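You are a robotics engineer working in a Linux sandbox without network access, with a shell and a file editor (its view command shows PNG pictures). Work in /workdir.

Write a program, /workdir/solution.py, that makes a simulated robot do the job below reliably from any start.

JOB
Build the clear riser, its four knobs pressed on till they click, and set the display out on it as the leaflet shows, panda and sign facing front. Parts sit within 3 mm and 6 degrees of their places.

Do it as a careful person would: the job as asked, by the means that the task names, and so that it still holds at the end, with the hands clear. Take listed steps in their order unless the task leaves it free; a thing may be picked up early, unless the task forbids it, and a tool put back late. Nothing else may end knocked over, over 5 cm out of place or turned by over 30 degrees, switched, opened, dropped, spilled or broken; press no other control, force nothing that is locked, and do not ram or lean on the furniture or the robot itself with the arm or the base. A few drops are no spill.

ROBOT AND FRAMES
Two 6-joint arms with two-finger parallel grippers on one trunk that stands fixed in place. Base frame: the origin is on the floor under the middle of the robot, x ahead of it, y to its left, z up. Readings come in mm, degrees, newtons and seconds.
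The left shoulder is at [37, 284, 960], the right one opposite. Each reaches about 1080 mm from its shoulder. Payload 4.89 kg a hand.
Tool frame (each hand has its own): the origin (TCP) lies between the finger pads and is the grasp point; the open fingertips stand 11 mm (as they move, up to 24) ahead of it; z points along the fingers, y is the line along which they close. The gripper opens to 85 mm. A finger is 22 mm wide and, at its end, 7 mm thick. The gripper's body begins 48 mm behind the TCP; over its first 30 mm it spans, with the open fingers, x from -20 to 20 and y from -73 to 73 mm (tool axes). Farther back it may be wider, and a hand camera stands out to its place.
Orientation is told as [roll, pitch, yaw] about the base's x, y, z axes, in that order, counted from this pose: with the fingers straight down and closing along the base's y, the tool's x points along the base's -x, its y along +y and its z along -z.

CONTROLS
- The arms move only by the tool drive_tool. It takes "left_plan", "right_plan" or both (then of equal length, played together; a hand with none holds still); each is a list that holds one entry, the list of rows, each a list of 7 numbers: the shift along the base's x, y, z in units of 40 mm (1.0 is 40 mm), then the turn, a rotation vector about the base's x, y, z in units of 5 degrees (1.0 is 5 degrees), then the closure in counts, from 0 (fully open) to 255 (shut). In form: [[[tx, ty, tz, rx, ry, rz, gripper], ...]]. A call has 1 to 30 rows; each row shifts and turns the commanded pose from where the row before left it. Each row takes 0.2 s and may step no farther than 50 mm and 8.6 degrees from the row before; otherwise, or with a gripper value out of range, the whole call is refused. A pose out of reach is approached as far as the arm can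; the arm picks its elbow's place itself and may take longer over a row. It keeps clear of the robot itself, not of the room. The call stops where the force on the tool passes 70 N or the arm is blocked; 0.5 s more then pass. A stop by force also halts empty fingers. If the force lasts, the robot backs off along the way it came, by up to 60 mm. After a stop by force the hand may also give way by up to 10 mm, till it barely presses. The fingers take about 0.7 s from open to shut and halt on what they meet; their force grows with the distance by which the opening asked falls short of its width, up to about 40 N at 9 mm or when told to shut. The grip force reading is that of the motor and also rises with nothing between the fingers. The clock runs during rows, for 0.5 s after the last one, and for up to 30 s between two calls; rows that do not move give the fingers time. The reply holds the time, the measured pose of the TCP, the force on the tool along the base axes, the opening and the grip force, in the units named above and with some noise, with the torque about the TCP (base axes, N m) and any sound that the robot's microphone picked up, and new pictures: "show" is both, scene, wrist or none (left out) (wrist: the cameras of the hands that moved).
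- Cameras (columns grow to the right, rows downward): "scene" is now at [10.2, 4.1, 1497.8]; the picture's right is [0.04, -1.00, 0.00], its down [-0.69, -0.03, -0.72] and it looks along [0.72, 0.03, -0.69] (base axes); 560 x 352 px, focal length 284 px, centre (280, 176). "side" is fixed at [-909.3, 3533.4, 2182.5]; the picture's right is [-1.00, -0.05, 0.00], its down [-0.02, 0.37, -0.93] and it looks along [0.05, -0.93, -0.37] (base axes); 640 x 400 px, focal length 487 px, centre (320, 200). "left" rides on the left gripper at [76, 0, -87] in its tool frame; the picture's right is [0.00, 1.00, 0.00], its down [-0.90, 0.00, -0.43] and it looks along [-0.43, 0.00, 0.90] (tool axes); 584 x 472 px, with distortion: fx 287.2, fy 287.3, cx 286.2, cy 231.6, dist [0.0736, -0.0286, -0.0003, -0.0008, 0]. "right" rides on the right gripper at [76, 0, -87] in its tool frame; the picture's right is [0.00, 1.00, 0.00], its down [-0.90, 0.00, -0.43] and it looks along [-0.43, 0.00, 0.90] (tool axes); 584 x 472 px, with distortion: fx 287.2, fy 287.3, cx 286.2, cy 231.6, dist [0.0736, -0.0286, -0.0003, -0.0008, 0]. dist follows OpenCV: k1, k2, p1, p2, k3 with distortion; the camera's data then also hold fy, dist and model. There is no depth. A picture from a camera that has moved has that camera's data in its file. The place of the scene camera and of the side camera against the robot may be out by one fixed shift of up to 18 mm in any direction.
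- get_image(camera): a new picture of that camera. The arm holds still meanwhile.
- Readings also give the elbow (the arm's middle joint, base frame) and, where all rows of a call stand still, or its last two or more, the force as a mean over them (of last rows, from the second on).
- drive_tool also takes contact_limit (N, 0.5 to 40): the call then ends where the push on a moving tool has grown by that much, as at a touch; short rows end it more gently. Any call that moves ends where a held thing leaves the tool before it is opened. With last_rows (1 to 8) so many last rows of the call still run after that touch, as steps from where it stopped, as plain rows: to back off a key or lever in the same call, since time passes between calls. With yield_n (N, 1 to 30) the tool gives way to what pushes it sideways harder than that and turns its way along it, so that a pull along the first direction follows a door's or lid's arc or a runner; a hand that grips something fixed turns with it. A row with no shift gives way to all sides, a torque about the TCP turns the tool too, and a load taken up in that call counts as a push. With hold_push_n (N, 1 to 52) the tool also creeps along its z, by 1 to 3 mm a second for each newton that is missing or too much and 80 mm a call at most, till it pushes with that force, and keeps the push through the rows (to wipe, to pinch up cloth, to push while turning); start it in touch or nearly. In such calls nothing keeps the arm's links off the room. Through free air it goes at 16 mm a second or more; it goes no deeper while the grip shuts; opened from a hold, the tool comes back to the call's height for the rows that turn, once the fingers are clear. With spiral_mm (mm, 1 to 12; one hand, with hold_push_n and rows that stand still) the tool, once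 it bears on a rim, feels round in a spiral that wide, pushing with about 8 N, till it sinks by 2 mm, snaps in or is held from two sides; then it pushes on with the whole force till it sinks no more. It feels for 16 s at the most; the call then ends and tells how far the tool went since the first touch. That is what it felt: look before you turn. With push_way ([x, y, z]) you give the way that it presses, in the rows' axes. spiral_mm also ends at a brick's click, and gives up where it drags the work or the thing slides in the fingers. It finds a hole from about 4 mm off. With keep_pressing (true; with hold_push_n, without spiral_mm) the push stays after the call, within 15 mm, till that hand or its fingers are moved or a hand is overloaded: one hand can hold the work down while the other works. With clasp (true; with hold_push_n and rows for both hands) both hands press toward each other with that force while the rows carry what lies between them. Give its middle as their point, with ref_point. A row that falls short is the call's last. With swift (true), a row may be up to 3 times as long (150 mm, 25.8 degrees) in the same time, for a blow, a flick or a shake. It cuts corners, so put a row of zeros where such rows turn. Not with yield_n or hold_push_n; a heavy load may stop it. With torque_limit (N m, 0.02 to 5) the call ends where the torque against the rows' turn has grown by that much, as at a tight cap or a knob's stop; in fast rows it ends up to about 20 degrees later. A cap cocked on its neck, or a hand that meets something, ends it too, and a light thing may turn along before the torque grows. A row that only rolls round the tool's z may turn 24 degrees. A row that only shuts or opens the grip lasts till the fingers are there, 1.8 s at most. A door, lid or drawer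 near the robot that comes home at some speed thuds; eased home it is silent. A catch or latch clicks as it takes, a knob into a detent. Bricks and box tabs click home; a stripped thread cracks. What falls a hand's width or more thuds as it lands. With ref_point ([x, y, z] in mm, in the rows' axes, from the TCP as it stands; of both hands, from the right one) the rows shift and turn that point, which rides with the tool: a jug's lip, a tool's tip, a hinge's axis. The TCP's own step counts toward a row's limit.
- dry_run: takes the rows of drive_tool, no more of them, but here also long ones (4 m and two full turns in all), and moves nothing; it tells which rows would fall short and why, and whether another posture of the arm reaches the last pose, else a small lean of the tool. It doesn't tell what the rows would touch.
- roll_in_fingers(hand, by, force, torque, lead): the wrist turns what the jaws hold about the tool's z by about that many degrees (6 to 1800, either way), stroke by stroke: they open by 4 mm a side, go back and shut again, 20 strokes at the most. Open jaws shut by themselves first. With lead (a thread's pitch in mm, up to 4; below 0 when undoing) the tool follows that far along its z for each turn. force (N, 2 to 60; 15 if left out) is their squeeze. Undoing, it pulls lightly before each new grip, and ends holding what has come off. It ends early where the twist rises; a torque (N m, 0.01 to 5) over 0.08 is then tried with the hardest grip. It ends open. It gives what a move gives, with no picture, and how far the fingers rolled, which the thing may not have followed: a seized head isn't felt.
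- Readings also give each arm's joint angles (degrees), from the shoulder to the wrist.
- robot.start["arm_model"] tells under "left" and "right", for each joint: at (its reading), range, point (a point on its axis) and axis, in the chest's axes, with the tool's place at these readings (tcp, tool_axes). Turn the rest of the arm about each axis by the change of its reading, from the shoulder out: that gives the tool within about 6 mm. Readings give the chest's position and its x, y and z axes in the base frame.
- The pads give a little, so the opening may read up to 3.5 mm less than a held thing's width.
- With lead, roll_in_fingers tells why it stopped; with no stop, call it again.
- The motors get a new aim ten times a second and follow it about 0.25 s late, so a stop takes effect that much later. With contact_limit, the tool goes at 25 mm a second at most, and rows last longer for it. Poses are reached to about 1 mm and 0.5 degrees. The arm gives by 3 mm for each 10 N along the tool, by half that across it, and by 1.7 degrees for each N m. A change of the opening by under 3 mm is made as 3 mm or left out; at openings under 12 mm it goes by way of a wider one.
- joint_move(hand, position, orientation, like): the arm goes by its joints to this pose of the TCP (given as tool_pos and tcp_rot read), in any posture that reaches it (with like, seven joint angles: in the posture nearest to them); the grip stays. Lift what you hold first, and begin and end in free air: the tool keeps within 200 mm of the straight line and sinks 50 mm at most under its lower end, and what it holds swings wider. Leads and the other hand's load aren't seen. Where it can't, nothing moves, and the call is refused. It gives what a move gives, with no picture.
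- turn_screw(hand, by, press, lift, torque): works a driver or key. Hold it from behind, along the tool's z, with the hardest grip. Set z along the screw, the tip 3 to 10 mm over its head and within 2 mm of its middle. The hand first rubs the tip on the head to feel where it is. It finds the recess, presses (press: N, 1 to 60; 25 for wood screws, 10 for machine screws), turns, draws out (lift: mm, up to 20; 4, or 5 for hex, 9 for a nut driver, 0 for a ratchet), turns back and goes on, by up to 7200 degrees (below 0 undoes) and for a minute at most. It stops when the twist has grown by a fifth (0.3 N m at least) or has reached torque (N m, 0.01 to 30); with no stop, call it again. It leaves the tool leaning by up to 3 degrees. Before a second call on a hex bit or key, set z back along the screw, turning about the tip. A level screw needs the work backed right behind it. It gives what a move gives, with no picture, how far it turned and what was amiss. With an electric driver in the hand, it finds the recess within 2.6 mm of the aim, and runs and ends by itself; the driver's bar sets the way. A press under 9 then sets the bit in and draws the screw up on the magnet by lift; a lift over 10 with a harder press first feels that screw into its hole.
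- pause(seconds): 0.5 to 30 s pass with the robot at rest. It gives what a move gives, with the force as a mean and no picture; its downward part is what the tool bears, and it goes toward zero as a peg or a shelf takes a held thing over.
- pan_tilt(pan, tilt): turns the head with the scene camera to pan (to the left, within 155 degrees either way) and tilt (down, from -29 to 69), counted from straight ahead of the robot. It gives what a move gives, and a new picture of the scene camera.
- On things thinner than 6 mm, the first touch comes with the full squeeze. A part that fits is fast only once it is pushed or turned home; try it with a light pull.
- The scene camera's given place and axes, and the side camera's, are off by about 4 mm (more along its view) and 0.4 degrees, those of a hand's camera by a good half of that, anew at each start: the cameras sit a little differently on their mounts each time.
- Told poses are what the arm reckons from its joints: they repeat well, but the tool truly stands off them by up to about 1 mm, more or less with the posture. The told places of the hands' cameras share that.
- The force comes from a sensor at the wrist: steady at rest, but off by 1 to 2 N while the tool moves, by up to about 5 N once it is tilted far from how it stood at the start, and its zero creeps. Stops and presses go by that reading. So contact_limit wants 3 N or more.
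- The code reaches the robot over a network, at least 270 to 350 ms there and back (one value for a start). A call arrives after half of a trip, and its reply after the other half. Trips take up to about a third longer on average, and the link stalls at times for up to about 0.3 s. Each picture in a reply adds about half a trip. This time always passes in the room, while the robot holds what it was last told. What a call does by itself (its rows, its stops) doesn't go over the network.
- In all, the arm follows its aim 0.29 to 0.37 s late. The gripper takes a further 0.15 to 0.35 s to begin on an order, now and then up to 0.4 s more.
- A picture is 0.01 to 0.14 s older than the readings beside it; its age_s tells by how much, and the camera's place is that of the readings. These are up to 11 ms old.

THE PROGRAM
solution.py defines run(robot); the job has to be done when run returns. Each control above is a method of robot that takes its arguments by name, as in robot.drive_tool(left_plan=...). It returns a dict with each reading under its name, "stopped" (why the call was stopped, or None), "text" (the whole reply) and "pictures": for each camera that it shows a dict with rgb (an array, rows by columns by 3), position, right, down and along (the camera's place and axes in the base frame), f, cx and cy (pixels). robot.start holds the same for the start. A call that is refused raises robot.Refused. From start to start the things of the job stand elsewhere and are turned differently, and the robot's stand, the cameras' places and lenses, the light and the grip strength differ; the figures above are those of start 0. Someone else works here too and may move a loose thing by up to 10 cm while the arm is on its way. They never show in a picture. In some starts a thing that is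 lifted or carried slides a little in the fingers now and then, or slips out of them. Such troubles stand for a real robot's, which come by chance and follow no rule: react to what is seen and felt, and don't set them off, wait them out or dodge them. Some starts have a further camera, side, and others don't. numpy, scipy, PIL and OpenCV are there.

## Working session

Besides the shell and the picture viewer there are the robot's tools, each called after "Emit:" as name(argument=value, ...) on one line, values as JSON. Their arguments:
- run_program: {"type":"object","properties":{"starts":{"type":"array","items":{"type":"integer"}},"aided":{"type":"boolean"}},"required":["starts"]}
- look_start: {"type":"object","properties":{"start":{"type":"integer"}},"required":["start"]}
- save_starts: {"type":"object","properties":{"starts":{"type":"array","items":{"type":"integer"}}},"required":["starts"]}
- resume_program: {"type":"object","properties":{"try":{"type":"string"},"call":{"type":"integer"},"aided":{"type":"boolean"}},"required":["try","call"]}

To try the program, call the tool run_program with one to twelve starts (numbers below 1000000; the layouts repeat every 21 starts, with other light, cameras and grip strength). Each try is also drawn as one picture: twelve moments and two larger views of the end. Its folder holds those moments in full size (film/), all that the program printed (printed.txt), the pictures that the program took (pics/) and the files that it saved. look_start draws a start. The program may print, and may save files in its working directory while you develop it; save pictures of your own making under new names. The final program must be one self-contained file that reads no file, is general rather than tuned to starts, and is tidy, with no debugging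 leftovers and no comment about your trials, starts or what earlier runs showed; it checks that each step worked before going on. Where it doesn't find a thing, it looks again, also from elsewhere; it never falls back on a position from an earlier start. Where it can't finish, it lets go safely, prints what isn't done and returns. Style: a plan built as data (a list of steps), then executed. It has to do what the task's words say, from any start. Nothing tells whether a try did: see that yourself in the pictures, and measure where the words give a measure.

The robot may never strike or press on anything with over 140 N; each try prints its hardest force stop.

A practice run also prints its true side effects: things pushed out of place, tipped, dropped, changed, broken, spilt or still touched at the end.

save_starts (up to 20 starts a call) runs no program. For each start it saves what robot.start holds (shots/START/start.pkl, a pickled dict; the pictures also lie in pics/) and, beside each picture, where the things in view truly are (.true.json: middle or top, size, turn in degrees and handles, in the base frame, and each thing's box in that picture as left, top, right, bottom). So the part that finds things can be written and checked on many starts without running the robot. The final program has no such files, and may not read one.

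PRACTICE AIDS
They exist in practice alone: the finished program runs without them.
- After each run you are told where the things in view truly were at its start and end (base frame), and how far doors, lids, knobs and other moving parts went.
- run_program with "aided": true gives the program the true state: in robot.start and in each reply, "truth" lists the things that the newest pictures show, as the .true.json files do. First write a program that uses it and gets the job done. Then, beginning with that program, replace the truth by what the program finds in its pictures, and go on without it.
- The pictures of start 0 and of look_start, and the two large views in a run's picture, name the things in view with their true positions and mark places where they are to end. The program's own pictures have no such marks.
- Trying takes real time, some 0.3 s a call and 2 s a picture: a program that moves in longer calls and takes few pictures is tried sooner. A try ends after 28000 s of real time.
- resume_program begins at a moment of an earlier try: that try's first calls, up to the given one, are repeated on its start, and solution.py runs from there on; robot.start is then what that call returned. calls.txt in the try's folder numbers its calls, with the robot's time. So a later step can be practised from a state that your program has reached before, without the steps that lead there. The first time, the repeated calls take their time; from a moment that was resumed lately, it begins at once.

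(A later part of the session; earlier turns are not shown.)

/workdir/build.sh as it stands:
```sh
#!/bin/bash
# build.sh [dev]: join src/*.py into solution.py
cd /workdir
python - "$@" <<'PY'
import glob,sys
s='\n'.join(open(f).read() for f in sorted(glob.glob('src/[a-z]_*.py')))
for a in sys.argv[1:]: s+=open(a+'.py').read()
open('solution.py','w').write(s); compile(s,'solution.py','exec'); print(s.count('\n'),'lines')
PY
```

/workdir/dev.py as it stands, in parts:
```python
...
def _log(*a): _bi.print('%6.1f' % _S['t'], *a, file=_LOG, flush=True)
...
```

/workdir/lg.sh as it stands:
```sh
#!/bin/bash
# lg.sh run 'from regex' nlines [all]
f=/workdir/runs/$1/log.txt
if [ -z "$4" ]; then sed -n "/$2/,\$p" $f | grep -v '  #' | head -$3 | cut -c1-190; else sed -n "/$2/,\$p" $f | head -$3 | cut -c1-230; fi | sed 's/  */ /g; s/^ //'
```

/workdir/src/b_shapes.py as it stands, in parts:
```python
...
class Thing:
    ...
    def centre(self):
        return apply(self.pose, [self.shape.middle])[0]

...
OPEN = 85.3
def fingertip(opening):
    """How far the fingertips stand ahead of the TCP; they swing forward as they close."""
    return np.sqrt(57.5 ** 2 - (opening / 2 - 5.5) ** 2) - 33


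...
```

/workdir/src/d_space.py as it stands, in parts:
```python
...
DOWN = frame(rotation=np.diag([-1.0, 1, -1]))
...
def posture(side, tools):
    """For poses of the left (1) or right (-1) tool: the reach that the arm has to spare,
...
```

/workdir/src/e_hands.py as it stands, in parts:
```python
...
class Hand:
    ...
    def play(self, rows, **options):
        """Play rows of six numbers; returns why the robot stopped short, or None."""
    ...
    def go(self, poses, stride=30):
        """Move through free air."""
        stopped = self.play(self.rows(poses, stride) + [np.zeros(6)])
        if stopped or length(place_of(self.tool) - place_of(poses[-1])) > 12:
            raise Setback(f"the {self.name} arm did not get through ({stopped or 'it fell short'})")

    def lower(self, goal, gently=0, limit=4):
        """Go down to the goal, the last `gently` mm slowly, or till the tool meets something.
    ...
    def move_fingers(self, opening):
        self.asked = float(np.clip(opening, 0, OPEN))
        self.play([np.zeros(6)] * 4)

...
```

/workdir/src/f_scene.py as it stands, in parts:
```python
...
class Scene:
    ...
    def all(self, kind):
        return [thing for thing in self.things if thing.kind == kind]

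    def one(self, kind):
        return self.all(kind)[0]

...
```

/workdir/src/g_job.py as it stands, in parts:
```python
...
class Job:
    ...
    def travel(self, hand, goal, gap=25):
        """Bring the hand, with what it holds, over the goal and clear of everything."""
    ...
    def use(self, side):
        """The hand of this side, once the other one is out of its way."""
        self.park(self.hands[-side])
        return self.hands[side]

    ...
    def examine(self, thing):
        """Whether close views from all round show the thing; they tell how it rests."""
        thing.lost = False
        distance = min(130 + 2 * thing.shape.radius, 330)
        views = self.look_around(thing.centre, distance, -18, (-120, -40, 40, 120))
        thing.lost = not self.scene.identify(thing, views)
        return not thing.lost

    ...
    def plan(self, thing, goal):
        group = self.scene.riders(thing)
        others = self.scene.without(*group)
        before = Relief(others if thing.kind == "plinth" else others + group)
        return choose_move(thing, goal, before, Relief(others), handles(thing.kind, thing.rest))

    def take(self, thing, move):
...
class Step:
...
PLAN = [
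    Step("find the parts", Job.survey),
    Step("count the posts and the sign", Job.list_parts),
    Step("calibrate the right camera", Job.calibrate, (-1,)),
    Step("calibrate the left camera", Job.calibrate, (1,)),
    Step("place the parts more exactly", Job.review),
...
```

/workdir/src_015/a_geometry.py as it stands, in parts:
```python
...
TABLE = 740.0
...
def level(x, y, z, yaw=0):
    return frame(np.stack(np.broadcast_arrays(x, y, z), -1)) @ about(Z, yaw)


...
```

Emit:
run_program(starts=[21,1,2,9,14,16,18,4], aided=true)

```text
start 21: the program ran to its end; ended at 1123 s after 425 calls; force stops 0; side effects: none; picture: runs/017_start21/film.png
truly, at the start (base frame, mm): riser plinth middle [903.0, 40.0, 756.0], turned -91.0 degrees; riser post middle [956.0, 454.0, 801.0], turned -89.0 degrees; riser post middle [956.0, 406.0, 801.0], turned -89.0 degrees; riser post middle [957.0, 358.0, 801.0], turned -89.0 degrees; riser post middle [958.0, 310.0, 801.0], turned -89.0 degrees; clear riser deck middle [688.0, 64.0, 755.0], turned 97.0 degrees; small cocoa tub middle [789.0, -239.0, 784.0], turned -104.0 degrees; small cocoa tub middle [968.0, -341.0, 784.0], turned 11.0 degrees; panda ornament middle [854.0, -469.0, 780.0], turned 110.0 degrees; oblong sweet dish middle [653.0, -201.0, 750.0], turned 82.0 degrees; foil truffle middle [660.0, -376.0, 750.0], turned 139.0 degrees; foil truffle middle [856.0, -224.0, 750.0], turned 96.0 degrees; foil truffle middle [882.0, -393.0, 750.0], turned -79.0 degrees; roast sample tin middle [784.0, 308.0, 771.0], turned -175.0 degrees; roast sample tin middle [787.0, 554.0, 771.0], turned 82.0 degrees; roast sample tin middle [705.0, 303.0, 771.0], turned 136.0 degrees
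truly, at the end (base frame, mm): riser plinth middle [797.0, 50.0, 756.0], turned -90.0 degrees; riser post middle [795.0, -113.0, 804.0], turned -134.0 degrees; riser post middle [794.0, 214.0, 803.0], turned -104.0 degrees; riser post middle [871.0, -113.0, 803.0], turned -149.0 degrees; riser post middle [869.0, 213.0, 803.0], turned -105.0 degrees; clear riser deck middle [832.0, 50.0, 860.0], turned -90.0 degrees; small cocoa tub middle [789.0, -239.0, 784.0], turned -104.0 degrees; small cocoa tub middle [968.0, -341.0, 784.0], turned 11.0 degrees; panda ornament middle [854.0, -469.0, 780.0], turned 110.0 degrees; oblong sweet dish middle [653.0, -201.0, 750.0], turned 82.0 degrees; foil truffle middle [660.0, -376.0, 750.0], turned 139.0 degrees; foil truffle middle [856.0, -224.0, 750.0], turned 96.0 degrees; foil truffle middle [882.0, -393.0, 750.0], turned -79.0 degrees; roast sample tin middle [738.0, 175.0, 777.0], turned 171.0 degrees; roast sample tin middle [738.0, 104.0, 777.0], turned 52.0 degrees; roast sample tin middle [737.0, 35.0, 777.0], turned 91.0 degrees
2 setbacks; ['Stopped: the knob is nowhere to be seen. Not done: set knob 4 on its post; press knob 1 till it clicks; press ']

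start 1: the program ran to its end; ended at 1939 s after 720 calls; force stops 0; side effects: none; picture: runs/017_start1/film.png
truly, at the start (base frame, mm): riser plinth middle [876.0, 27.0, 756.0], turned -90.0 degrees; riser post middle [939.0, 475.0, 801.0], turned -90.0 degrees; riser post middle [939.0, 427.0, 801.0], turned -90.0 degrees; riser post middle [938.0, 379.0, 801.0], turned -90.0 degrees; riser post middle [938.0, 331.0, 801.0], turned -90.0 degrees; clear riser deck middle [689.0, 26.0, 755.0], turned -93.0 degrees; small cocoa tub middle [920.0, -256.0, 784.0], turned -78.0 degrees; small cocoa tub middle [816.0, -359.0, 784.0], turned 62.0 degrees; panda ornament middle [674.0, -206.0, 780.0], turned -101.0 degrees; oblong sweet dish middle [816.0, -251.0, 750.0], turned -90.0 degrees; foil truffle middle [627.0, -301.0, 750.0], turned -73.0 degrees; foil truffle middle [983.0, -298.0, 750.0], turned -39.0 degrees; foil truffle middle [723.0, -460.0, 750.0], turned -142.0 degrees; roast sample tin middle [747.0, 532.0, 771.0], turned -28.0 degrees; roast sample tin middle [765.0, 286.0, 771.0], turned 31.0 degrees; roast sample tin middle [848.0, 566.0, 771.0], turned 125.0 degrees
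truly, at the end (base frame, mm): riser plinth middle [803.0, 41.0, 756.0], turned -90.0 degrees; riser post middle [800.0, -121.0, 804.0], turned -133.0 degrees; riser post middle [800.0, 204.0, 804.0], turned -102.0 degrees; riser post middle [877.0, -124.0, 804.0], turned -155.0 degrees; riser post middle [876.0, 204.0, 803.0], turned -87.0 degrees; clear riser deck middle [835.0, 43.0, 868.0], turned -91.0 degrees; small cocoa tub middle [920.0, -256.0, 784.0], turned -78.0 degrees; small cocoa tub middle [816.0, -359.0, 784.0], turned 62.0 degrees; panda ornament middle [674.0, -206.0, 780.0], turned -101.0 degrees; oblong sweet dish middle [816.0, -251.0, 750.0], turned -90.0 degrees; foil truffle middle [627.0, -301.0, 750.0], turned -73.0 degrees; foil truffle middle [723.0, -460.0, 750.0], turned -142.0 degrees; roast sample tin middle [743.0, 166.0, 777.0], turned -52.0 degrees; roast sample tin middle [743.0, 95.0, 777.0], turned 17.0 degrees; roast sample tin middle [744.0, 24.0, 777.0], turned 80.0 degrees; cocoa sign middle [743.0, -68.0, 790.0], turned -90.0 degrees
22 setbacks; ['Stopped: too many attempts. Not done: set knob 2 on its post; set knob 3 on its post; set knob 4 on its post; ']

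start 2: the program ran to its end; ended at 2040 s after 723 calls; force stops 0; side effects: none; picture: runs/017_start2/film.png
truly, at the start (base frame, mm): riser plinth middle [886.0, -51.0, 756.0], turned -95.0 degrees; riser post middle [924.0, 331.0, 801.0], turned -86.0 degrees; riser post middle [927.0, 283.0, 801.0], turned -86.0 degrees; riser post middle [930.0, 235.0, 801.0], turned -86.0 degrees; riser post middle [933.0, 187.0, 801.0], turned -86.0 degrees; clear riser deck middle [684.0, -63.0, 755.0], turned -95.0 degrees; small cocoa tub middle [868.0, -457.0, 784.0], turned 138.0 degrees; small cocoa tub middle [1133.0, -289.0, 784.0], turned 85.0 degrees; panda ornament middle [822.0, -323.0, 780.0], turned 153.0 degrees; oblong sweet dish middle [1026.0, -314.0, 750.0], turned 87.0 degrees; foil truffle middle [866.0, -547.0, 750.0], turned -105.0 degrees; foil truffle middle [662.0, -339.0, 750.0], turned 154.0 degrees; foil truffle middle [755.0, -348.0, 750.0], turned -39.0 degrees; roast sample tin middle [681.0, 217.0, 771.0], turned -125.0 degrees; roast sample tin middle [940.0, 420.0, 771.0], turned 119.0 degrees; roast sample tin middle [774.0, 209.0, 771.0], turned 160.0 degrees
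truly, at the end (base frame, mm): riser plinth middle [807.0, -32.0, 756.0], turned -91.0 degrees; riser post middle [803.0, -195.0, 803.0], turned -121.0 degrees; riser post middle [806.0, 131.0, 803.0], turned -91.0 degrees; riser post middle [879.0, -196.0, 803.0], turned -152.0 degrees; riser post middle [882.0, 131.0, 803.0], turned -90.0 degrees; clear riser deck middle [842.0, -32.0, 860.0], turned -91.0 degrees; small cocoa tub middle [840.0, 80.0, 894.0], turned 89.0 degrees; small cocoa tub middle [840.0, 10.0, 894.0], turned 90.0 degrees; panda ornament middle [837.0, -60.0, 890.0], turned -91.0 degrees; oblong sweet dish middle [828.0, -150.0, 860.0], turned 27.0 degrees; foil truffle middle [866.0, -547.0, 750.0], turned -105.0 degrees; foil truffle middle [662.0, -339.0, 750.0], turned 154.0 degrees; foil truffle middle [827.0, -121.0, 864.0], turned -78.0 degrees; roast sample tin middle [748.0, 93.0, 777.0], turned -141.0 degrees; roast sample tin middle [748.0, 23.0, 777.0], turned 89.0 degrees; roast sample tin middle [747.0, -47.0, 777.0], turned 145.0 degrees
20 setbacks; ['Stopped: too many attempts. Not done: lay truffle 1 in the dish; lay truffle 2 in the dish; lay truffle 3 in t']

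start 9: the program ran to its end; ended at 1342 s after 503 calls; force stops 0; side effects: rd sweet0 on the floor; picture: runs/017_start9/film.png
truly, at the start (base frame, mm): riser plinth middle [868.0, 160.0, 756.0], turned -88.0 degrees; riser post middle [930.0, 543.0, 801.0], turned -90.0 degrees; riser post middle [930.0, 495.0, 801.0], turned -90.0 degrees; riser post middle [930.0, 447.0, 801.0], turned -90.0 degrees; riser post middle [930.0, 399.0, 801.0], turned -90.0 degrees; clear riser deck middle [679.0, 146.0, 755.0], turned -93.0 degrees; small cocoa tub middle [777.0, -241.0, 784.0], turned -162.0 degrees; small cocoa tub middle [1050.0, -4.0, 784.0], turned -148.0 degrees; panda ornament middle [710.0, -342.0, 780.0], turned 80.0 degrees; oblong sweet dish middle [833.0, -131.0, 750.0], turned -102.0 degrees; foil truffle middle [929.0, -337.0, 750.0], turned -25.0 degrees; foil truffle middle [714.0, -112.0, 750.0], turned -139.0 degrees; foil truffle middle [882.0, -364.0, 750.0], turned -139.0 degrees; roast sample tin middle [1003.0, 465.0, 771.0], turned -16.0 degrees; roast sample tin middle [1004.0, 602.0, 771.0], turned -48.0 degrees; roast sample tin middle [688.0, 537.0, 771.0], turned -92.0 degrees
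truly, at the end (base frame, mm): riser plinth middle [806.0, 132.0, 756.0], turned -89.0 degrees; riser post middle [805.0, -31.0, 803.0], turned -135.0 degrees; riser post middle [801.0, 295.0, 803.0], turned -104.0 degrees; riser post middle [881.0, -30.0, 803.0], turned -149.0 degrees; riser post middle [877.0, 296.0, 803.0], turned -89.0 degrees; clear riser deck middle [841.0, 131.0, 860.0], turned -89.0 degrees; small cocoa tub middle [836.0, 243.0, 894.0], turned -89.0 degrees; small cocoa tub middle [837.0, 175.0, 894.0], turned -89.0 degrees; panda ornament middle [838.0, 101.0, 890.0], turned -89.0 degrees; oblong sweet dish middle [838.0, 27.0, 860.0], turned -89.0 degrees; foil truffle middle [882.0, -364.0, 750.0], turned -139.0 degrees; roast sample tin middle [745.0, 258.0, 777.0], turned -32.0 degrees; roast sample tin middle [746.0, 185.0, 777.0], turned -61.0 degrees; roast sample tin middle [747.0, 115.0, 777.0], turned -136.0 degrees; cocoa sign middle [747.0, 20.0, 790.0], turned -89.0 degrees; riser knob middle [801.0, 295.0, 859.0], turned 167.0 degrees
1 setbacks; ['Stopped: the truffle is nowhere to be seen. Not done: lay truffle 2 in the dish; lay truffle 3 in the dish; lo']

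start 14: the program ran to its end; ended at 1778 s after 670 calls; force stops 0; side effects: none; picture: runs/017_start14/film.png
truly, at the start (base frame, mm): riser plinth middle [864.0, 37.0, 756.0], turned -89.0 degrees; riser post middle [942.0, 489.0, 801.0], turned -87.0 degrees; riser post middle [944.0, 441.0, 801.0], turned -87.0 degrees; riser post middle [947.0, 393.0, 801.0], turned -87.0 degrees; riser post middle [950.0, 346.0, 801.0], turned -87.0 degrees; clear riser deck middle [682.0, 41.0, 755.0], turned -94.0 degrees; small cocoa tub middle [1092.0, -207.0, 784.0], turned 73.0 degrees; small cocoa tub middle [883.0, -325.0, 784.0], turned 129.0 degrees; panda ornament middle [963.0, -440.0, 780.0], turned -172.0 degrees; oblong sweet dish middle [718.0, -218.0, 750.0], turned -84.0 degrees; foil truffle middle [907.0, -198.0, 750.0], turned 55.0 degrees; foil truffle middle [758.0, -366.0, 750.0], turned 70.0 degrees; foil truffle middle [1039.0, -336.0, 750.0], turned 180.0 degrees; roast sample tin middle [783.0, 536.0, 771.0], turned 44.0 degrees; roast sample tin middle [746.0, 451.0, 771.0], turned 39.0 degrees; roast sample tin middle [752.0, 365.0, 771.0], turned -37.0 degrees
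truly, at the end (base frame, mm): riser plinth middle [801.0, 50.0, 756.0], turned -90.0 degrees; riser post middle [799.0, -114.0, 803.0], turned -120.0 degrees; riser post middle [796.0, 212.0, 803.0], turned -106.0 degrees; riser post middle [875.0, -113.0, 803.0], turned -134.0 degrees; riser post middle [873.0, 213.0, 803.0], turned -107.0 degrees; clear riser deck middle [835.0, 50.0, 860.0], turned -90.0 degrees; small cocoa tub middle [832.0, 161.0, 894.0], turned 90.0 degrees; small cocoa tub middle [831.0, 93.0, 894.0], turned 90.0 degrees; panda ornament middle [832.0, 22.0, 890.0], turned -91.0 degrees; oblong sweet dish middle [834.0, -53.0, 860.0], turned 90.0 degrees; foil truffle middle [864.0, -53.0, 864.0], turned 138.0 degrees; roast sample tin middle [741.0, 175.0, 777.0], turned 29.0 degrees; roast sample tin middle [741.0, 103.0, 777.0], turned 10.0 degrees; roast sample tin middle [741.0, 33.0, 777.0], turned -78.0 degrees; cocoa sign middle [741.0, -61.0, 790.0], turned -90.0 degrees; riser knob middle [875.0, -113.0, 859.0], turned -59.0 degrees
7 setbacks; ['The riser is built and the display is set out.']

start 16: the program ran to its end; ended at 1909 s after 699 calls; force stops 0; side effects: none; picture: runs/017_start16/film.png
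truly, at the start (base frame, mm): riser plinth middle [998.0, -78.0, 756.0], turned 3.0 degrees; riser post middle [937.0, 489.0, 801.0], turned -101.0 degrees; riser post middle [928.0, 442.0, 801.0], turned -101.0 degrees; riser post middle [918.0, 395.0, 801.0], turned -101.0 degrees; riser post middle [909.0, 347.0, 801.0], turned -101.0 degrees; clear riser deck middle [682.0, 28.0, 755.0], turned -90.0 degrees; small cocoa tub middle [990.0, -247.0, 784.0], turned -21.0 degrees; small cocoa tub middle [774.0, -451.0, 784.0], turned -56.0 degrees; panda ornament middle [877.0, -475.0, 780.0], turned -95.0 degrees; oblong sweet dish middle [1001.0, -384.0, 750.0], turned 140.0 degrees; foil truffle middle [733.0, -341.0, 750.0], turned 19.0 degrees; foil truffle middle [851.0, -223.0, 750.0], turned 99.0 degrees; foil truffle middle [873.0, -291.0, 750.0], turned -133.0 degrees; roast sample tin middle [716.0, 413.0, 771.0], turned 134.0 degrees; roast sample tin middle [749.0, 311.0, 771.0], turned 110.0 degrees; roast sample tin middle [787.0, 120.0, 771.0], turned 122.0 degrees
truly, at the end (base frame, mm): riser plinth middle [804.0, 3.0, 756.0], turned -88.0 degrees; riser post middle [808.0, -160.0, 803.0], turned -146.0 degrees; riser post middle [795.0, 166.0, 803.0], turned -117.0 degrees; riser post middle [884.0, -157.0, 803.0], turned -177.0 degrees; riser post middle [871.0, 169.0, 803.0], turned -118.0 degrees; clear riser deck middle [839.0, 5.0, 860.0], turned -88.0 degrees; small cocoa tub middle [832.0, 117.0, 894.0], turned -88.0 degrees; small cocoa tub middle [834.0, 50.0, 894.0], turned -88.0 degrees; panda ornament middle [837.0, -23.0, 890.0], turned -88.0 degrees; oblong sweet dish middle [666.0, -771.0, 663.0], turned -160.0 degrees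; foil truffle middle [732.0, -339.0, 750.0], turned 24.0 degrees; foil truffle middle [497.0, -592.0, 664.0], turned 10.0 degrees; foil truffle middle [634.0, -362.0, 751.0], turned -39.0 degrees; roast sample tin middle [740.0, 126.0, 777.0], turned 122.0 degrees; roast sample tin middle [743.0, 56.0, 777.0], turned 97.0 degrees; roast sample tin middle [745.0, -15.0, 777.0], turned 109.0 degrees
3 setbacks; ['Stopped: the dish is nowhere to be seen. Not done: lay truffle 2 in the dish; lay truffle 3 in the dish; look ']

start 18: the program ran to its end; ended at 1965 s after 617 calls; force stops 0; side effects: none; picture: runs/017_start18/film.png
truly, at the start (base frame, mm): riser plinth middle [1011.0, 111.0, 756.0], turned 0.0 degrees; riser post middle [922.0, 511.0, 801.0], turned -84.0 degrees; riser post middle [927.0, 463.0, 801.0], turned -84.0 degrees; riser post middle [931.0, 416.0, 801.0], turned -84.0 degrees; riser post middle [936.0, 368.0, 801.0], turned -84.0 degrees; clear riser deck middle [733.0, 150.0, 755.0], turned -88.0 degrees; small cocoa tub middle [884.0, -72.0, 784.0], turned 137.0 degrees; small cocoa tub middle [828.0, -299.0, 784.0], turned 123.0 degrees; panda ornament middle [914.0, -353.0, 780.0], turned -173.0 degrees; oblong sweet dish middle [869.0, -190.0, 750.0], turned -43.0 degrees; foil truffle middle [984.0, -146.0, 750.0], turned -117.0 degrees; foil truffle middle [618.0, -183.0, 750.0], turned 113.0 degrees; foil truffle middle [750.0, -374.0, 750.0], turned 168.0 degrees; roast sample tin middle [935.0, 653.0, 771.0], turned 1.0 degrees; roast sample tin middle [678.0, 536.0, 771.0], turned 92.0 degrees; roast sample tin middle [866.0, 253.0, 771.0], turned -21.0 degrees
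truly, at the end (base frame, mm): riser plinth middle [809.0, 54.0, 756.0], turned -85.0 degrees; riser post middle [820.0, -109.0, 803.0], turned -130.0 degrees; riser post middle [793.0, 217.0, 803.0], turned -101.0 degrees; riser post middle [895.0, -103.0, 803.0], turned -161.0 degrees; riser post middle [868.0, 222.0, 803.0], turned -94.0 degrees; clear riser deck middle [620.0, 149.0, 755.0], turned -90.0 degrees; small cocoa tub middle [951.0, -251.0, 784.0], turned 90.0 degrees; small cocoa tub middle [828.0, -299.0, 784.0], turned 123.0 degrees; panda ornament middle [914.0, -353.0, 780.0], turned -173.0 degrees; oblong sweet dish middle [649.0, -360.0, 750.0], turned -90.0 degrees; foil truffle middle [984.0, -146.0, 750.0], turned -117.0 degrees; foil truffle middle [618.0, -183.0, 750.0], turned 113.0 degrees; foil truffle middle [750.0, -374.0, 750.0], turned 168.0 degrees; roast sample tin middle [739.0, 173.0, 777.0], turned -55.0 degrees; roast sample tin middle [746.0, 103.0, 777.0], turned 57.0 degrees; roast sample tin middle [762.0, 329.0, 758.0], turned 1.0 degrees
3 setbacks; ['Stopped: too many attempts. Not done: set the blue tin in its socket; lay the deck on the posts; set knob 1 on']

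start 4: the program ran to its end; ended at 480 s after 174 calls; force stops 0; side effects: none; picture: runs/017_start4/film.png
truly, at the start (base frame, mm): riser plinth middle [884.0, 151.0, 756.0], turned -85.0 degrees; riser post middle [947.0, 544.0, 801.0], turned -88.0 degrees; riser post middle [949.0, 496.0, 801.0], turned -88.0 degrees; riser post middle [950.0, 448.0, 801.0], turned -88.0 degrees; riser post middle [952.0, 400.0, 801.0], turned -88.0 degrees; clear riser deck middle [683.0, 71.0, 755.0], turned -92.0 degrees; small cocoa tub middle [972.0, -314.0, 784.0], turned 75.0 degrees; small cocoa tub middle [801.0, -259.0, 784.0], turned 12.0 degrees; panda ornament middle [717.0, -374.0, 780.0], turned -178.0 degrees; oblong sweet dish middle [852.0, -119.0, 750.0], turned 84.0 degrees; foil truffle middle [715.0, -293.0, 750.0], turned -11.0 degrees; foil truffle middle [730.0, -238.0, 750.0], turned -97.0 degrees; roast sample tin middle [952.0, 662.0, 771.0], turned 32.0 degrees; roast sample tin middle [730.0, 471.0, 771.0], turned 39.0 degrees; roast sample tin middle [800.0, 601.0, 771.0], turned -165.0 degrees; cocoa sign middle [661.0, -201.0, 776.0], turned -115.0 degrees
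truly, at the end (base frame, mm): riser plinth middle [804.0, 111.0, 756.0], turned -89.0 degrees; riser post middle [804.0, -51.0, 803.0], turned -134.0 degrees; riser post middle [798.0, 274.0, 803.0], turned -106.0 degrees; riser post middle [880.0, -50.0, 803.0], turned -134.0 degrees; riser post middle [874.0, 276.0, 803.0], turned -88.0 degrees; clear riser deck middle [622.0, 70.0, 755.0], turned -90.0 degrees; small cocoa tub middle [972.0, -314.0, 784.0], turned 75.0 degrees; small cocoa tub middle [801.0, -259.0, 784.0], turned 12.0 degrees; panda ornament middle [762.0, -339.0, 780.0], turned -178.0 degrees; oblong sweet dish middle [852.0, -119.0, 750.0], turned 84.0 degrees; foil truffle middle [1003.0, -121.0, 750.0], turned 87.0 degrees; foil truffle middle [715.0, -293.0, 750.0], turned -11.0 degrees; foil truffle middle [730.0, -238.0, 750.0], turned -97.0 degrees; roast sample tin middle [952.0, 662.0, 771.0], turned 32.0 degrees; roast sample tin middle [730.0, 471.0, 771.0], turned 39.0 degrees; roast sample tin middle [800.0, 601.0, 771.0], turned -165.0 degrees
1 setbacks; ['Stopped: there is no way to take the sign. Not done: stand the sign in its slot; set the yellow tin in its soc']
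```

```bash
cd /workdir && cat > pr.sh <<'E'
#!/bin/bash
for d in /workdir/runs/$1_start*; do echo "== ${d##*/}"; grep -E 'PRINT|Trace|Error' $d/log.txt | sed 's/; trying again//; s/Not done.*//; s/ PRINT//' | awk '{t=$1; $1=""; if ($0!=p) {if (n>1) print "   x" n; print t, substr($0,1,120); n=1} else n++; p=$0} END {if (n>1) print "   x" n}'; done
E
chmod +x pr.sh; ./pr.sh 017
```

```text
== 017_start1
386.6  set the yellow tin in its socket: the yellow tin slipped out of the fingers
565.5  lay the deck on the posts: the plinth is not where it was
637.3  set knob 2 on its post: the plinth is not where it was
698.5  set knob 2 on its post: the knob does not go down into its place
761.0  set knob 2 on its post: the knob slipped out of the fingers
869.6  set knob 2 on its post: the knob does not go down into its place
   x9
1519.8  set knob 2 on its post: the plinth is not where it was
1593.0  set knob 2 on its post: the knob slipped out of the fingers
1661.1  set knob 2 on its post: the plinth is not where it was
   x6
1938.7  Stopped: too many attempts.
== 017_start14
984.9  lay truffle 1 in the dish: the dish is not where it was
1165.8  lay truffle 3 in the dish: the truffle is not where it was
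1276.5  look the display over: the truffle is not where it was
1355.2  look the display over: the fingers did not close on the truffle as they should
1429.6  look the display over: the truffle has moved
1465.3  look the display over: the fingers did not close on the truffle as they should
1525.0  look the display over: the truffle has moved
1777.6  The riser is built and the display is set out.
== 017_start16
1087.7  lay truffle 2 in the dish: the truffle has moved
1106.8  lay truffle 2 in the dish: the truffle is not where it was
1205.4  lay truffle 2 in the dish: the dish is not where it was
1909.3  Stopped: the dish is nowhere to be seen.
== 017_start18
205.0  draw the plinth within reach: the blue tin is not where it was
681.7  set the blue tin in its socket: the blue tin is not where it was
1724.6  set the blue tin in its socket: the blue tin slipped out of the fingers
1964.7  Stopped: too many attempts.
== 017_start2
936.6  set the dish on its mark: the dish has moved
1043.2  lay truffle 1 in the dish: the fingers met something above the truffle
   x4
1275.6  lay truffle 1 in the dish: the truffle has moved
1294.2  lay truffle 1 in the dish: the fingers met something above the truffle
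   x2
1416.2  lay truffle 1 in the dish: the truffle has moved
1435.9  lay truffle 1 in the dish: the fingers met something above the truffle
1499.1  lay truffle 1 in the dish: the fingers did not close on the truffle as they should
1554.7  lay truffle 1 in the dish: the fingers met something above the truffle
   x2
1686.7  lay truffle 1 in the dish: the fingers did not close on the truffle as they should
1742.1  lay truffle 1 in the dish: the fingers met something above the truffle
   x6
2040.3  Stopped: too many attempts.
== 017_start21
641.0  set knob 3 on its post: the fingers did not close on the knob as they should
727.1  set knob 4 on its post: the knob slipped out of the fingers
1122.9  Stopped: the knob is nowhere to be seen.
== 017_start4
402.9  stand the sign in its slot: the sign slipped out of the fingers
479.8  Stopped: there is no way to take the sign.
== 017_start9
1062.5  lay truffle 2 in the dish: the truffle is not where it was put
1341.6  Stopped: the truffle is nowhere to be seen.
```

```bash
cd /workdir && ./lg.sh 017_start2 'STEP lay truffle 1' 36 all; ./lg.sh 017_start9 'STEP lay truffle 1' 48 all | grep -v look
```

```text
1000.9 STEP lay truffle 1 in the dish call 377
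1000.9 plan truffle upright [ 754.1 -347.7 740. ] -> [ 807.6 -135.1 854. ] R c2.3 w21 o36 | lean 0 roll 10 spare 230 | lean 0 roll 11 spare 109 0.6s
1007.1 #378 r 20 d [ -84.3 -288.1 -176.3] g 146 -> [753.7, -347.2, 807.9] F [1.0, 0.8, 0.1] w 36.4 0.1 
1007.1 look p096_take_r 
1007.1 confirm truffle True n 41 share 0.80 like 0.70 [ 754.5 -346.6 740. ] 0.0 err [-0.5 1.4 -0.2] yaw -0.0 tilt 0.0/0
1009.0 #380 r 2 d [0.8 0.6 0. ] g 146 -> [754.7, -347.2, 808.1] F [0.6, 0.8, 0.5] w 36.4 0.0 
1011.7 #381 r 9 d [ -0.2 0.6 -39.3] g 146 {'contact_limit': 6} -> [754.5, -346.2, 768.4] F [0.5, 0.7, -0.3] w 36.4 0.0 
1014.2 #382 r 4 d [0. 0. 0.] g 198 -> [754.5, -346.2, 768.5] F [0.9, 0.9, -0.4] w 21.3 18.4 
1019.0 #383 r 18 d [ 53. 211.1 146. ] g 198 -> [807.2, -134.5, 914.9] F [0.9, 1.2, 0.0] w 21.3 18.5 
1019.0 look p097_set_down_r held err [-0.6 0.5 0.2] yaw -0.0 tilt 0.2/0
1019.0 confirm dish True n 74 share 0.95 like 0.97 [ 836.2 -134.4 850. ] 90.0 err [-0.8 0.6 0. ] yaw -0.0 tilt 0.0/0
1021.0 #385 r 2 d [-0.1 0.1 0. ] g 198 -> [807.2, -134.8, 915.0] F [0.9, 1.1, -0.3] w 21.3 17.8 
1024.8 #386 r 13 d [ -0.1 0.4 -34.5] g 198 {'contact_limit': 4} -> [807.5, -134.2, 882.6] F [1.3, 0.1, 0.4] w 21.3 17.7 stopped in row 13: TOUCH
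1031.3 #387 r 4 d [0. 0. 0.] g 181 -> [807.5, -134.2, 882.7] F [1.2, -0.2, 0.2] w 23.5 0.1 
1033.4 #388 r 4 d [ 0. 0. 44.7] g 181 -> [807.0, -134.5, 927.2] F [0.2, 0.8, -0.8] w 23.5 0.2 
1033.4 look p098_check_r 
1033.4 confirm dish True n 25 share 0.39 like 0.41 [ 857.3 -131.1 850. ] 76.9 err [ 21.3 3.9 -44. ] yaw -13.1 tilt 0.0/0
1033.4 confirm truffle True n 16 share 0.34 like 0.82 [ 832.4 -135.8 854. ] 1.9 err [ 24.4 -0.8 -44.2] yaw -0.0 tilt 0.0/0
1033.4 plan truffle upright [ 832.4 -135.8 854. ] -> [ 829.1 -124.5 854. ] R c23.0 w21 o25 | lean 15 roll 95 spare 106 | lean 15 roll 22 spare 25 0.3s
1038.6 #390 r 16 d [25.5 -3. -2.5] g 180 -> [833.4, -136.4, 925.5] F [-0.1, 0.1, -2.2] w 23.5 0.1 
1038.6 look p099_take_r 
1038.6 confirm truffle True n 17 share 0.36 like 0.47 [ 832.8 -137.6 854. ] 1.9 err [ -0.2 -5.6 -43.2] yaw -0.0 tilt 0.0/15
1040.7 #392 r 2 d [-0.6 -2.9 0. ] g 180 -> [832.4, -140.0, 924.8] F [-0.2, 0.8, -1.5] w 23.5 0.0 
1043.2 #393 r 10 d [ 0.4 0.7 -40. ] g 180 {'contact_limit': 6} -> [833.3, -139.3, 899.7] F [0.6, 0.5, -1.1] w 24.4 0.1 stopped in row 8: TOUCH
1043.2 PRINT lay truffle 1 in the dish: the fingers met something above the truffle; trying again
1045.1 #394 r 4 d [ 0. 0. 25.] g 180 -> [832.3, -139.2, 924.6] F [0.5, 0.8, -1.1] w 24.4 0.1 
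1047.8 #395 r 8 d [-41.5 74.3 50.4] g 0 -> [791.4, -64.5, 975.3] F [1.3, -0.1, -1.1] w 85.1 0.1 
1047.8 look p100_lookouts_r 
1051.8 #397 r 12 d [-42.6 -73.1 -31.8] g 0 -> [749.3, -137.7, 943.3] F [0.6, -0.6, -0.7] w 85.1 0.0 
1051.8 look p101_lookouts_r 
1055.8 #399 r 12 d [ 41.5 -72.6 0.2] g 0 -> [790.6, -210.2, 943.2] F [0.6, 0.4, -0.8] w 85.1 0.1 
1055.8 look p102_lookouts_r 
1055.8 discover truffle True lying 0 like 0.74 [ 841. -135.8 865.1] 18.4 err [-3.4 1.5 -3.4] yaw -0.0 tilt 93.0/20 0.6s
1064.0 #401 r 30 d [ 44.9 89.2 -17.3] g 0 -> [835.6, -120.5, 926.3] F [2.1, 0.8, 1.0] w 85.1 0.1 
1064.0 look p103_examine_r 
1068.8 #403 r 16 d [-8.6 -1.6 40.6] g 0 -> [827.8, -121.9, 967.0] F [0.4, -1.1, -0.5] w 85.1 0.1 
1000.5 STEP lay truffle 1 in the dish call 383
1000.5 plan truffle upright [ 713.8 -112.5 740. ] -> [810.5 26.7 854. ] R c3.2 w21 o36 | lean 10 roll 15 spare 244 | lean 10 roll 22 spare 76 0.8s
1006.4 #384 r 18 d [-126.8 -211.5 -154.6] g 146 -> [711.8, -112.2, 832.9] F [0.4, 1.4, 0.3] w 36.8 0.0 
1006.4 confirm truffle True n 41 share 0.87 like 0.81 [ 714.1 -112.7 740. ] 0.0 err [ 0.1 -0.7 -0.2] yaw 0.0 tilt 0.0/0
1008.5 #386 r 2 d [ 1.2 -0.5 0. ] g 146 -> [713.8, -112.8, 832.7] F [0.1, 0.7, 0.2] w 36.8 0.1 
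1012.3 #387 r 14 d [ -0.8 0.1 -62.4] g 146 {'contact_limit': 6} -> [712.4, -112.5, 770.4] F [-0.2, 1.0, 0.5] w 36.8 0.0 
1014.7 #388 r 4 d [0. 0. 0.] g 198 -> [712.4, -112.5, 770.4] F [0.0, 1.2, 0.4] w 21.2 17.3 
1019.3 #389 r 17 d [ 96.4 139.1 146. ] g 198 -> [808.1, 26.9, 916.4] F [-0.1, 0.6, 0.1] w 21.2 17.8 
1019.3 confirm dish True n 72 share 0.82 like 0.89 [839.6 27.1 850. ] 90.4 err [ 0.6 -0.9 0. ] yaw -0.6 tilt 0.0/0
1021.4 #391 r 2 d [ 0.8 -0. 0. ] g 198 -> [809.0, 26.9, 916.2] F [0.1, 0.6, 0.5] w 21.2 17.1 
1025.5 #392 r 13 d [ -0.1 -0. -33.8] g 198 {'contact_limit': 4} -> [809.4, 26.9, 884.4] F [0.0, 0.9, 1.0] w 21.2 17.8 stopped in row 13: TOUCH
1027.7 #393 r 4 d [0. 0. 0.] g 181 -> [809.3, 26.8, 884.4] F [0.0, 0.9, 0.6] w 23.6 0.0 
1029.7 #394 r 4 d [ 0. 0. 39.8] g 181 -> [809.5, 26.7, 923.8] F [0.1, 0.8, 0.6] w 24.4 0.1 
1029.7 confirm dish True n 74 share 0.83 like 0.93 [838.3 27. 850. ] 90.5 err [ 0.3 -0. 0. ] yaw -0.5 tilt 0.0/0
1029.7 confirm truffle True n 33 share 0.63 like 0.74 [810.4 26. 854. ] 0.5 err [-0.6 -1. -0.2] yaw 0.0 tilt 0.0/0
1029.7 STEP lay truffle 2 in the dish call 395
1029.7 plan truffle upright [ 928.9 -337.6 740. ] -> [838.3 27. 854. ] R c5.0 w21 o36 | lean 20 roll 28 spare 119 | lean 20 roll 22 spare 88 0.5s
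1035.7 #396 r 16 d [ 117.3 -363.1 -112.9] g 146 -> [926.4, -336.3, 811.3] F [0.3, 1.5, 0.3] w 36.4 0.0 
1035.7 confirm truffle True n 49 share 0.91 like 0.79 [ 929.4 -337.7 740. ] 0.0 err [ 0.4 -0.7 -0.2] yaw -0.0 tilt 0.0/0
1037.8 #398 r 2 d [ 0.9 -0.2 0. ] g 146 -> [927.2, -336.7, 810.9] F [0.2, 1.5, 0.3] w 36.4 0.0 
1040.7 #399 r 9 d [ 0.1 0.2 -39.8] g 146 {'contact_limit': 6} -> [926.9, -336.6, 771.1] F [0.4, 1.5, 0.6] w 36.4 0.1 
1043.1 #400 r 4 d [0. 0. 0.] g 198 -> [926.9, -336.4, 771.2] F [0.6, 1.3, 0.4] w 22.0 17.5 
1050.3 #401 r 30 d [-91.4 363.3 148.9] g 198 -> [835.1, 26.4, 920.5] F [0.3, 0.8, -0.6] w 22.0 18.1 
1051.5 #402 r 1 d [0. 0. 0.] g 198 -> [835.2, 26.1, 920.4] F [0.3, 0.8, -0.4] w 22.0 17.9 
1051.5 confirm dish True n 73 share 0.70 like 0.89 [838.6 27.1 850. ] 90.3 err [0.6 0.1 0. ] yaw -0.7 tilt 0.0/0
1053.7 #404 r 2 d [0.6 1. 0. ] g 198 -> [835.7, 27.6, 920.1] F [0.2, 0.9, -0.3] w 22.0 17.8 
1057.6 #405 r 13 d [ 0.1 -0.5 -36.9] g 198 {'contact_limit': 4} -> [836.2, 26.5, 885.4] F [0.8, 0.9, 0.5] w 22.0 18.0 stopped in row 13: TOUCH
1060.5 #406 r 4 d [0. 0. 0.] g 179 -> [836.1, 26.5, 885.9] F [0.4, 0.6, 0.7] w 22.0 1.3 
1062.5 #407 r 4 d [ 0. 0. 39.2] g 179 -> [836.0, 26.5, 924.5] F [0.4, 0.9, -0.2] w 22.0 1.3 
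1062.5 confirm dish True n 78 share 0.65 like 0.67 [835.4 26.5 850. ] 90.5 err [-2.6 -0.5 0. ] yaw -0.5 tilt 0.0/0
1062.5 confirm truffle False n 15 share 0.34 like -0.02 [835.4 26.5 854. ] 30.5 err [24.4 0.5 -0.2] yaw 0.0 tilt 0.0/0
1062.5 PRINT lay truffle 2 in the dish: the truffle is not where it was put; trying again
1068.2 #409 r 19 d [-206. -546.5 135.5] g 179 -> [630.5, -519.8, 1059.6] F [-0.2, 1.4, 0.5] w 22.0 1.3 
1073.1 #410 l 17 d [ 163.7 -420.9 -77.7] g 0 -> [793.8, 99.3, 981.4] F [1.1, -0.2, 0.5] w 85.2 0.1 
1077.2 #412 l 12 d [-42.3 -72.8 -37.9] g 0 -> [751.6, 26.2, 943.3] F [-0.1, 0.4, 0.1] w 85.2 0.0 
1081.3 #414 l 12 d [ 41.9 -72.4 0.2] g 0 -> [793.5, -45.6, 943.6] F [0.5, 0.1, 0.3] w 85.2 0.1 
1081.3 discover truffle False upright like -0.02 [835.4 26.5 854. ] 30.5 err [24.4 0.5 -0.2] yaw 0.0 tilt 0.0/0 0.3s
1086.9 #416 l 18 d [-173.5 525.6 136.4] g 0 -> [620.2, 480.6, 1080.2] F [1.0, -0.5, 0.0] w 85.2 0.0 
```

```bash
cd /workdir && ./lg.sh 017_start14 'STEP lay truffle 1' 400 all | grep -E 'STEP|PRINT|plan|confirm|identify|r 4 d \[0. 0. 0.\]|TOUCH' | head -64 | cut -c1-150
```

```text
949.9 STEP lay truffle 1 in the dish call 370
949.9 plan truffle upright [ 907.2 -197.8 740. ] -> [803.1 -53.5 854. ] R c2.3 w21 o36 | lean 0 roll 21 spare 50 | lean 0 roll 17 spare 81 0.5s
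956.1 confirm truffle True n 33 share 1.00 like 0.76 [ 906.4 -197.7 740. ] 0.0 err [-0.6 0.3 -0.2] yaw 0.0 tilt 0.0/0
967.0 #375 r 4 d [0. 0. 0.] g 198 -> [906.1, -197.7, 767.3] F [-0.3, -0.3, -0.1] w 21.6 18.4 
971.8 confirm dish True n 69 share 0.92 like 0.96 [833.3 -52.5 850. ] 90.2 err [0.3 0.5 0. ] yaw 0.2 tilt 0.0/0
977.7 #379 r 13 d [ 0.3 0.1 -33.8] g 198 {'contact_limit': 4} -> [804.2, -52.4, 881.3] F [-0.2, 0.1, 0.1] w 21.6 18.0 stopped in row 13: TOUCH
979.9 #380 r 4 d [0. 0. 0.] g 180 -> [804.2, -52.4, 881.4] F [0.0, 0.2, -0.4] w 24.8 0.0 
981.8 confirm dish False n 21 share 0.25 like 0.13 [833.3 -52.5 850. ] 90.2 err [ 0.3 0.5 -46. ] yaw 0.2 tilt 0.0/0
984.9 confirm dish False n 49 share 0.43 like 0.40 [833.3 -52.5 850. ] 90.2 err [ 0.3 -0.5 -155. ] yaw 0.2 tilt 0.0/0
984.9 PRINT lay truffle 1 in the dish: the dish is not where it was; trying again
1026.2 identify dish False lying 0 [892.6 -48.2 767.8] -179.9 err [ 39.6 31.8 -216.2] yaw -28.9 tilt 90.0/18 1.0s
1053.7 identify dish False lying 0 [892.3 -64.2 767.8] -180.0 err [ 39.3 16.8 -216.2] yaw -29.0 tilt 90.0/17 0.9s
1079.5 identify dish False lying 0 [871.7 -71.4 767.8] -6.8 err [-67.3 143.4 17.8] yaw 11.2 tilt 90.0/0 0.7s
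1130.3 identify dish True upright [ 948.6 -216.2 740. ] -17.9 err [-0.4 -0.2 0. ] yaw 0.1 tilt 0.0/0 1.0s
1130.3 STEP lay truffle 2 in the dish call 438
1130.3 plan truffle upright [1039.8 -336.3 740. ] -> [ 948.6 -216.2 744. ] R c5.5 w21 o36 | lean 20 roll -19 spare 22 | lean 20 roll -72 spare 55 0.3s
1137.8 confirm truffle True n 51 share 0.91 like 0.84 [1039.1 -336.4 740. ] 0.0 err [ 0.1 -0.4 -0.2] yaw 0.0 tilt 0.0/0
1144.7 #443 r 4 d [0. 0. 0.] g 198 -> [1036.7, -337.0, 771.4] F [0.7, -0.1, -1.1] w 21.1 18.8 
1148.3 confirm dish True n 66 share 0.62 like 0.91 [ 948.2 -215.7 740. ] -17.2 err [-0.8 0.3 0. ] yaw 0.8 tilt 0.0/0
1154.5 #447 r 14 d [ -0.1 0.1 -37. ] g 198 {'contact_limit': 4} -> [947.9, -218.3, 775.2] F [0.4, 0.0, -0.2] w 21.1 18.6 stopped in row 14: TOUCH
1156.4 #448 r 4 d [0. 0. 0.] g 181 -> [947.8, -218.7, 775.9] F [-0.1, -0.3, 1.1] w 23.7 0.0 
1158.3 confirm dish True n 91 share 0.72 like 0.92 [ 948. -215.5 740. ] -17.3 err [-0. 0.5 0. ] yaw 0.7 tilt 0.0/0
1158.3 confirm truffle True n 41 share 0.98 like 0.90 [ 948.3 -215.4 744. ] 57.7 err [ 0.3 -0.4 -0.2] yaw 0.0 tilt 0.0/0
1158.3 STEP lay truffle 3 in the dish call 450
1158.3 plan truffle upright [ 757.6 -365.8 740. ] -> [ 939.3 -243.2 744. ] R c4.2 w21 o36 | lean 15 roll -71 spare 264 | lean 15 roll -73 spare 58 0.5
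1162.7 confirm truffle False n 5 share 0.09 like 0.00 [ 757.6 -365.8 740. ] 0.0 err [-40.4 -53.8 -0.2] yaw -0.0 tilt 0.0/0
1165.8 confirm truffle False n 0 share 0.00 like 0.00 [ 757.6 -365.8 740. ] 0.0 err [-40.4 -53.8 -0.2] yaw -0.0 tilt 0.0/0
1165.8 PRINT lay truffle 3 in the dish: the truffle is not where it was; trying again
1203.0 identify truffle True upright [ 798. -312. 740.] 0.0 err [-0. -0. -0.2] yaw -0.0 tilt 0.0/0 1.9s
1203.0 plan truffle upright [ 798. -312. 740.] -> [ 939.3 -243.2 744. ] R c4.2 w21 o36 | lean 15 roll -66 spare 221 | lean 15 roll -73 spare 58 0.6s
1209.4 confirm truffle True n 49 share 0.89 like 0.87 [ 798.1 -311.8 740. ] 0.0 err [ 0.1 0.2 -0.2] yaw -0.0 tilt 0.0/0
1216.5 #473 r 4 d [0. 0. 0.] g 198 -> [796.7, -313.4, 770.8] F [0.1, 0.5, -0.7] w 22.1 18.9 
1220.4 confirm dish True n 56 share 0.60 like 0.83 [ 947.8 -215.4 740. ] -17.5 err [-0.2 0.6 0. ] yaw 0.5 tilt 0.0/0
1226.5 #477 r 14 d [ 0.2 0.5 -37.2] g 198 {'contact_limit': 4} -> [938.8, -244.5, 774.6] F [0.5, 0.1, 0.0] w 22.1 18.8 stopped in row 14: TOUCH
1228.5 #478 r 4 d [0. 0. 0.] g 178 -> [938.8, -244.5, 774.6] F [0.5, 0.0, -0.9] w 25.3 0.0 
1230.3 confirm dish True n 68 share 0.76 like 0.94 [ 947.2 -216.1 740. ] -17.5 err [-0.8 0.9 0. ] yaw 0.5 tilt 0.0/0
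1230.3 confirm truffle True n 29 share 0.67 like 0.87 [ 938.8 -242.8 744. ] 12.5 err [-0.2 0.2 -0.2] yaw -0.0 tilt 0.0/0
1230.3 STEP look the display over call 480
1238.8 confirm deck True n 284 share 0.97 like 1.00 [835.3 50.3 845. ] -89.7 err [0.3 0.3 0. ] yaw 0.3 tilt 0.0/0
1238.8 confirm red tub True n 235 share 0.87 like 0.77 [830.9 92.6 850. ] 90.6 err [-0.1 -0.4 -0. ] yaw 0.6 tilt 0.0/0
1238.8 confirm green tub True n 113 share 0.93 like 0.45 [832. 161. 850.] 90.1 err [ 0. -0. -0.] yaw 0.1 tilt 0.0/0
1238.8 confirm panda True n 291 share 0.71 like 0.70 [832.7 21.8 850. ] -89.8 err [ 0.7 -0.2 -0.5] yaw 1.2 tilt 0.0/0
1238.8 plan dish upright [ 947.2 -216.1 740. ] -> [832.7 -52.9 850. ] R c12.2 w56 o71 | lean 35 roll -75 spare 85 | lean 35 roll 16 spare 193 0.3s
1245.3 confirm dish True n 113 share 0.85 like 0.95 [ 947.2 -215.8 740. ] -18.2 err [-0.8 1.2 0. ] yaw -0.2 tilt 0.0/0
1253.1 #489 r 4 d [0. 0. 0.] g 101 -> [942.0, -233.7, 764.2] F [0.7, 0.5, -1.4] w 56.0 20.6 
1259.2 confirm deck True n 74 share 0.49 like 0.60 [835.7 50.4 845. ] -89.7 err [0.7 0.4 0. ] yaw 0.3 tilt 0.0/0
1265.3 #493 r 15 d [ -0. 0.3 -43.2] g 101 {'contact_limit': 4} -> [814.2, -53.0, 874.2] F [0.6, 0.5, -1.5] w 56.0 20.5 stopped in row 15: TOUCH
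1267.5 #494 r 4 d [0. 0. 0.] g 67 -> [814.3, -52.9, 874.3] F [0.7, 0.3, -2.0] w 62.7 0.1 
1269.6 confirm deck True n 56 share 0.62 like 0.96 [836. 50.5 845. ] -89.7 err [1. 0.5 0. ] yaw 0.3 tilt 0.0/0
1269.6 confirm dish True n 115 share 0.85 like 0.97 [832.3 -52.5 850. ] -90.3 err [0.3 0.5 0. ] yaw -0.3 tilt 0.0/0
1276.5 confirm deck True n 178 share 0.93 like 0.99 [835.1 50.2 845. ] -89.8 err [0.1 0.2 0. ] yaw 0.2 tilt 0.0/0
1276.5 confirm red tub True n 254 share 0.93 like 0.72 [830.9 92.9 850. ] 90.3 err [-0.1 -0.1 -0. ] yaw 0.3 tilt 0.0/0
1276.5 confirm green tub True n 123 share 0.89 like 0.54 [831.9 161. 850. ] 90.3 err [-0.1 0. -0. ] yaw 0.3 tilt 0.0/0
1276.5 confirm panda True n 258 share 0.69 like 0.70 [832.5 21.9 850. ] -89.4 err [ 0.5 -0.1 -0.5] yaw 1.6 tilt 0.0/0
1276.5 confirm dish True n 149 share 0.85 like 0.97 [832.1 -52.9 850. ] -89.9 err [0.1 0.1 0. ] yaw 0.1 tilt 0.0/0
1276.5 confirm truffle True n 52 share 0.95 like 0.79 [803.4 -52.5 854. ] -59.9 err [-0.6 0.5 -0.2] yaw 0.0 tilt 0.0/0
1276.5 confirm truffle False n 19 share 0.44 like 0.00 [861.1 -52.8 854. ] -164.9 err [27.1 0.2 -0.2] yaw 0.0 tilt 0.0/0
1276.5 PRINT look the display over: the truffle is not where it was; trying again
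1312.0 identify truffle True lying 0 [646.9 -45. 751.1] -100.3 err [1.4 0.2 0.6] yaw 0.0 tilt 93.0/149 2.1s
1323.2 confirm deck True n 168 share 0.94 like 0.99 [835.1 50.3 845. ] -89.8 err [0.1 0.3 0. ] yaw 0.2 tilt 0.0/0
1323.2 confirm red tub True n 268 share 0.87 like 0.76 [830.7 92.7 850. ] 90.4 err [-0.3 -0.3 -0. ] yaw 0.4 tilt 0.0/0
1323.2 confirm green tub True n 135 share 0.95 like 0.55 [831.9 161.2 850. ] 90.3 err [-0.1 0.2 -0. ] yaw 0.3 tilt 0.0/0
1323.2 confirm panda True n 259 share 0.71 like 0.70 [832.5 22. 850. ] -89.9 err [ 0.5 -0. -0.5] yaw 1.1 tilt 0.0/0
1323.2 confirm dish True n 146 share 0.83 like 0.97 [832.1 -52.9 850. ] -90.0 err [0.1 0.1 0. ] yaw 0.0 tilt 0.0/0
```

```bash
cd /workdir && cat > x5.py <<'E'

def _probe(job):
    dish = job.scene.one('dish'); hand = job.use(-1); job.examine(dish); hand.asked = 10
    def tool(y, h, turn, w=20): return dish.pose @ level(0, y, h + fingertip(w), turn) @ DOWN
    turn = min((90, 270), key=lambda t: abs(posture(-1, tool(0, 10, t))[1]))
    job.travel(hand, tool(0, 10, turn)); hand.move_fingers(14)
    _log('FLOOR', hand.lower(tool(0, 0, turn, 14), 12), hand.tool[2, 3] - fingertip(14) - TABLE)
    for y, h in ((0, 5.5), (0, 7), (0, 8.5), (0, 10), (0, 12), (0, 14), (0, 17), (29, 7), (29, 10), (29, 14)):
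        hand.go([tool(y, h, turn)]); hand.move_fingers(44); _log('STALL', y, h, 'w', hand.opening, 'tip', hand.tool[2, 3] - fingertip(hand.opening) - TABLE, hand.force); hand.move_fingers(14)
    job.travel(hand, hand.tool); job.examine(dish); hand.asked = 30
    turn = min((0, 180), key=lambda t: abs(posture(-1, tool(0, 10, t))[1]))
    job.travel(hand, tool(0, 10, turn)); hand.move_fingers(30)
    for h in (6, 8.5, 11):
        hand.go([tool(0, h, turn, 60)]); hand.move_fingers(85); _log('STALL long', h, 'w', hand.opening, 'tip', hand.tool[2, 3] - fingertip(hand.opening) - TABLE, hand.force); hand.move_fingers(55)
    job.travel(hand, hand.tool)
    t = min(job.scene.all('truffle'), key=lambda t: t.centre[0]); move = job.plan(t, t.pose); hand = job.take(t, move); hand.held = None
    for counts in (192, 189, 186, 184, 182, 180):
        for c, n in ((198, 4), (counts, 4), (counts, 6)):
            hand.asked = OPEN - 0.335 * c; hand.play([np.zeros(6)] * n)
        hand.move_fingers(30)
PLAN[5:] = [Step('probe', _probe)]
E
./build.sh dev x5
```

```text
1923 lines
```

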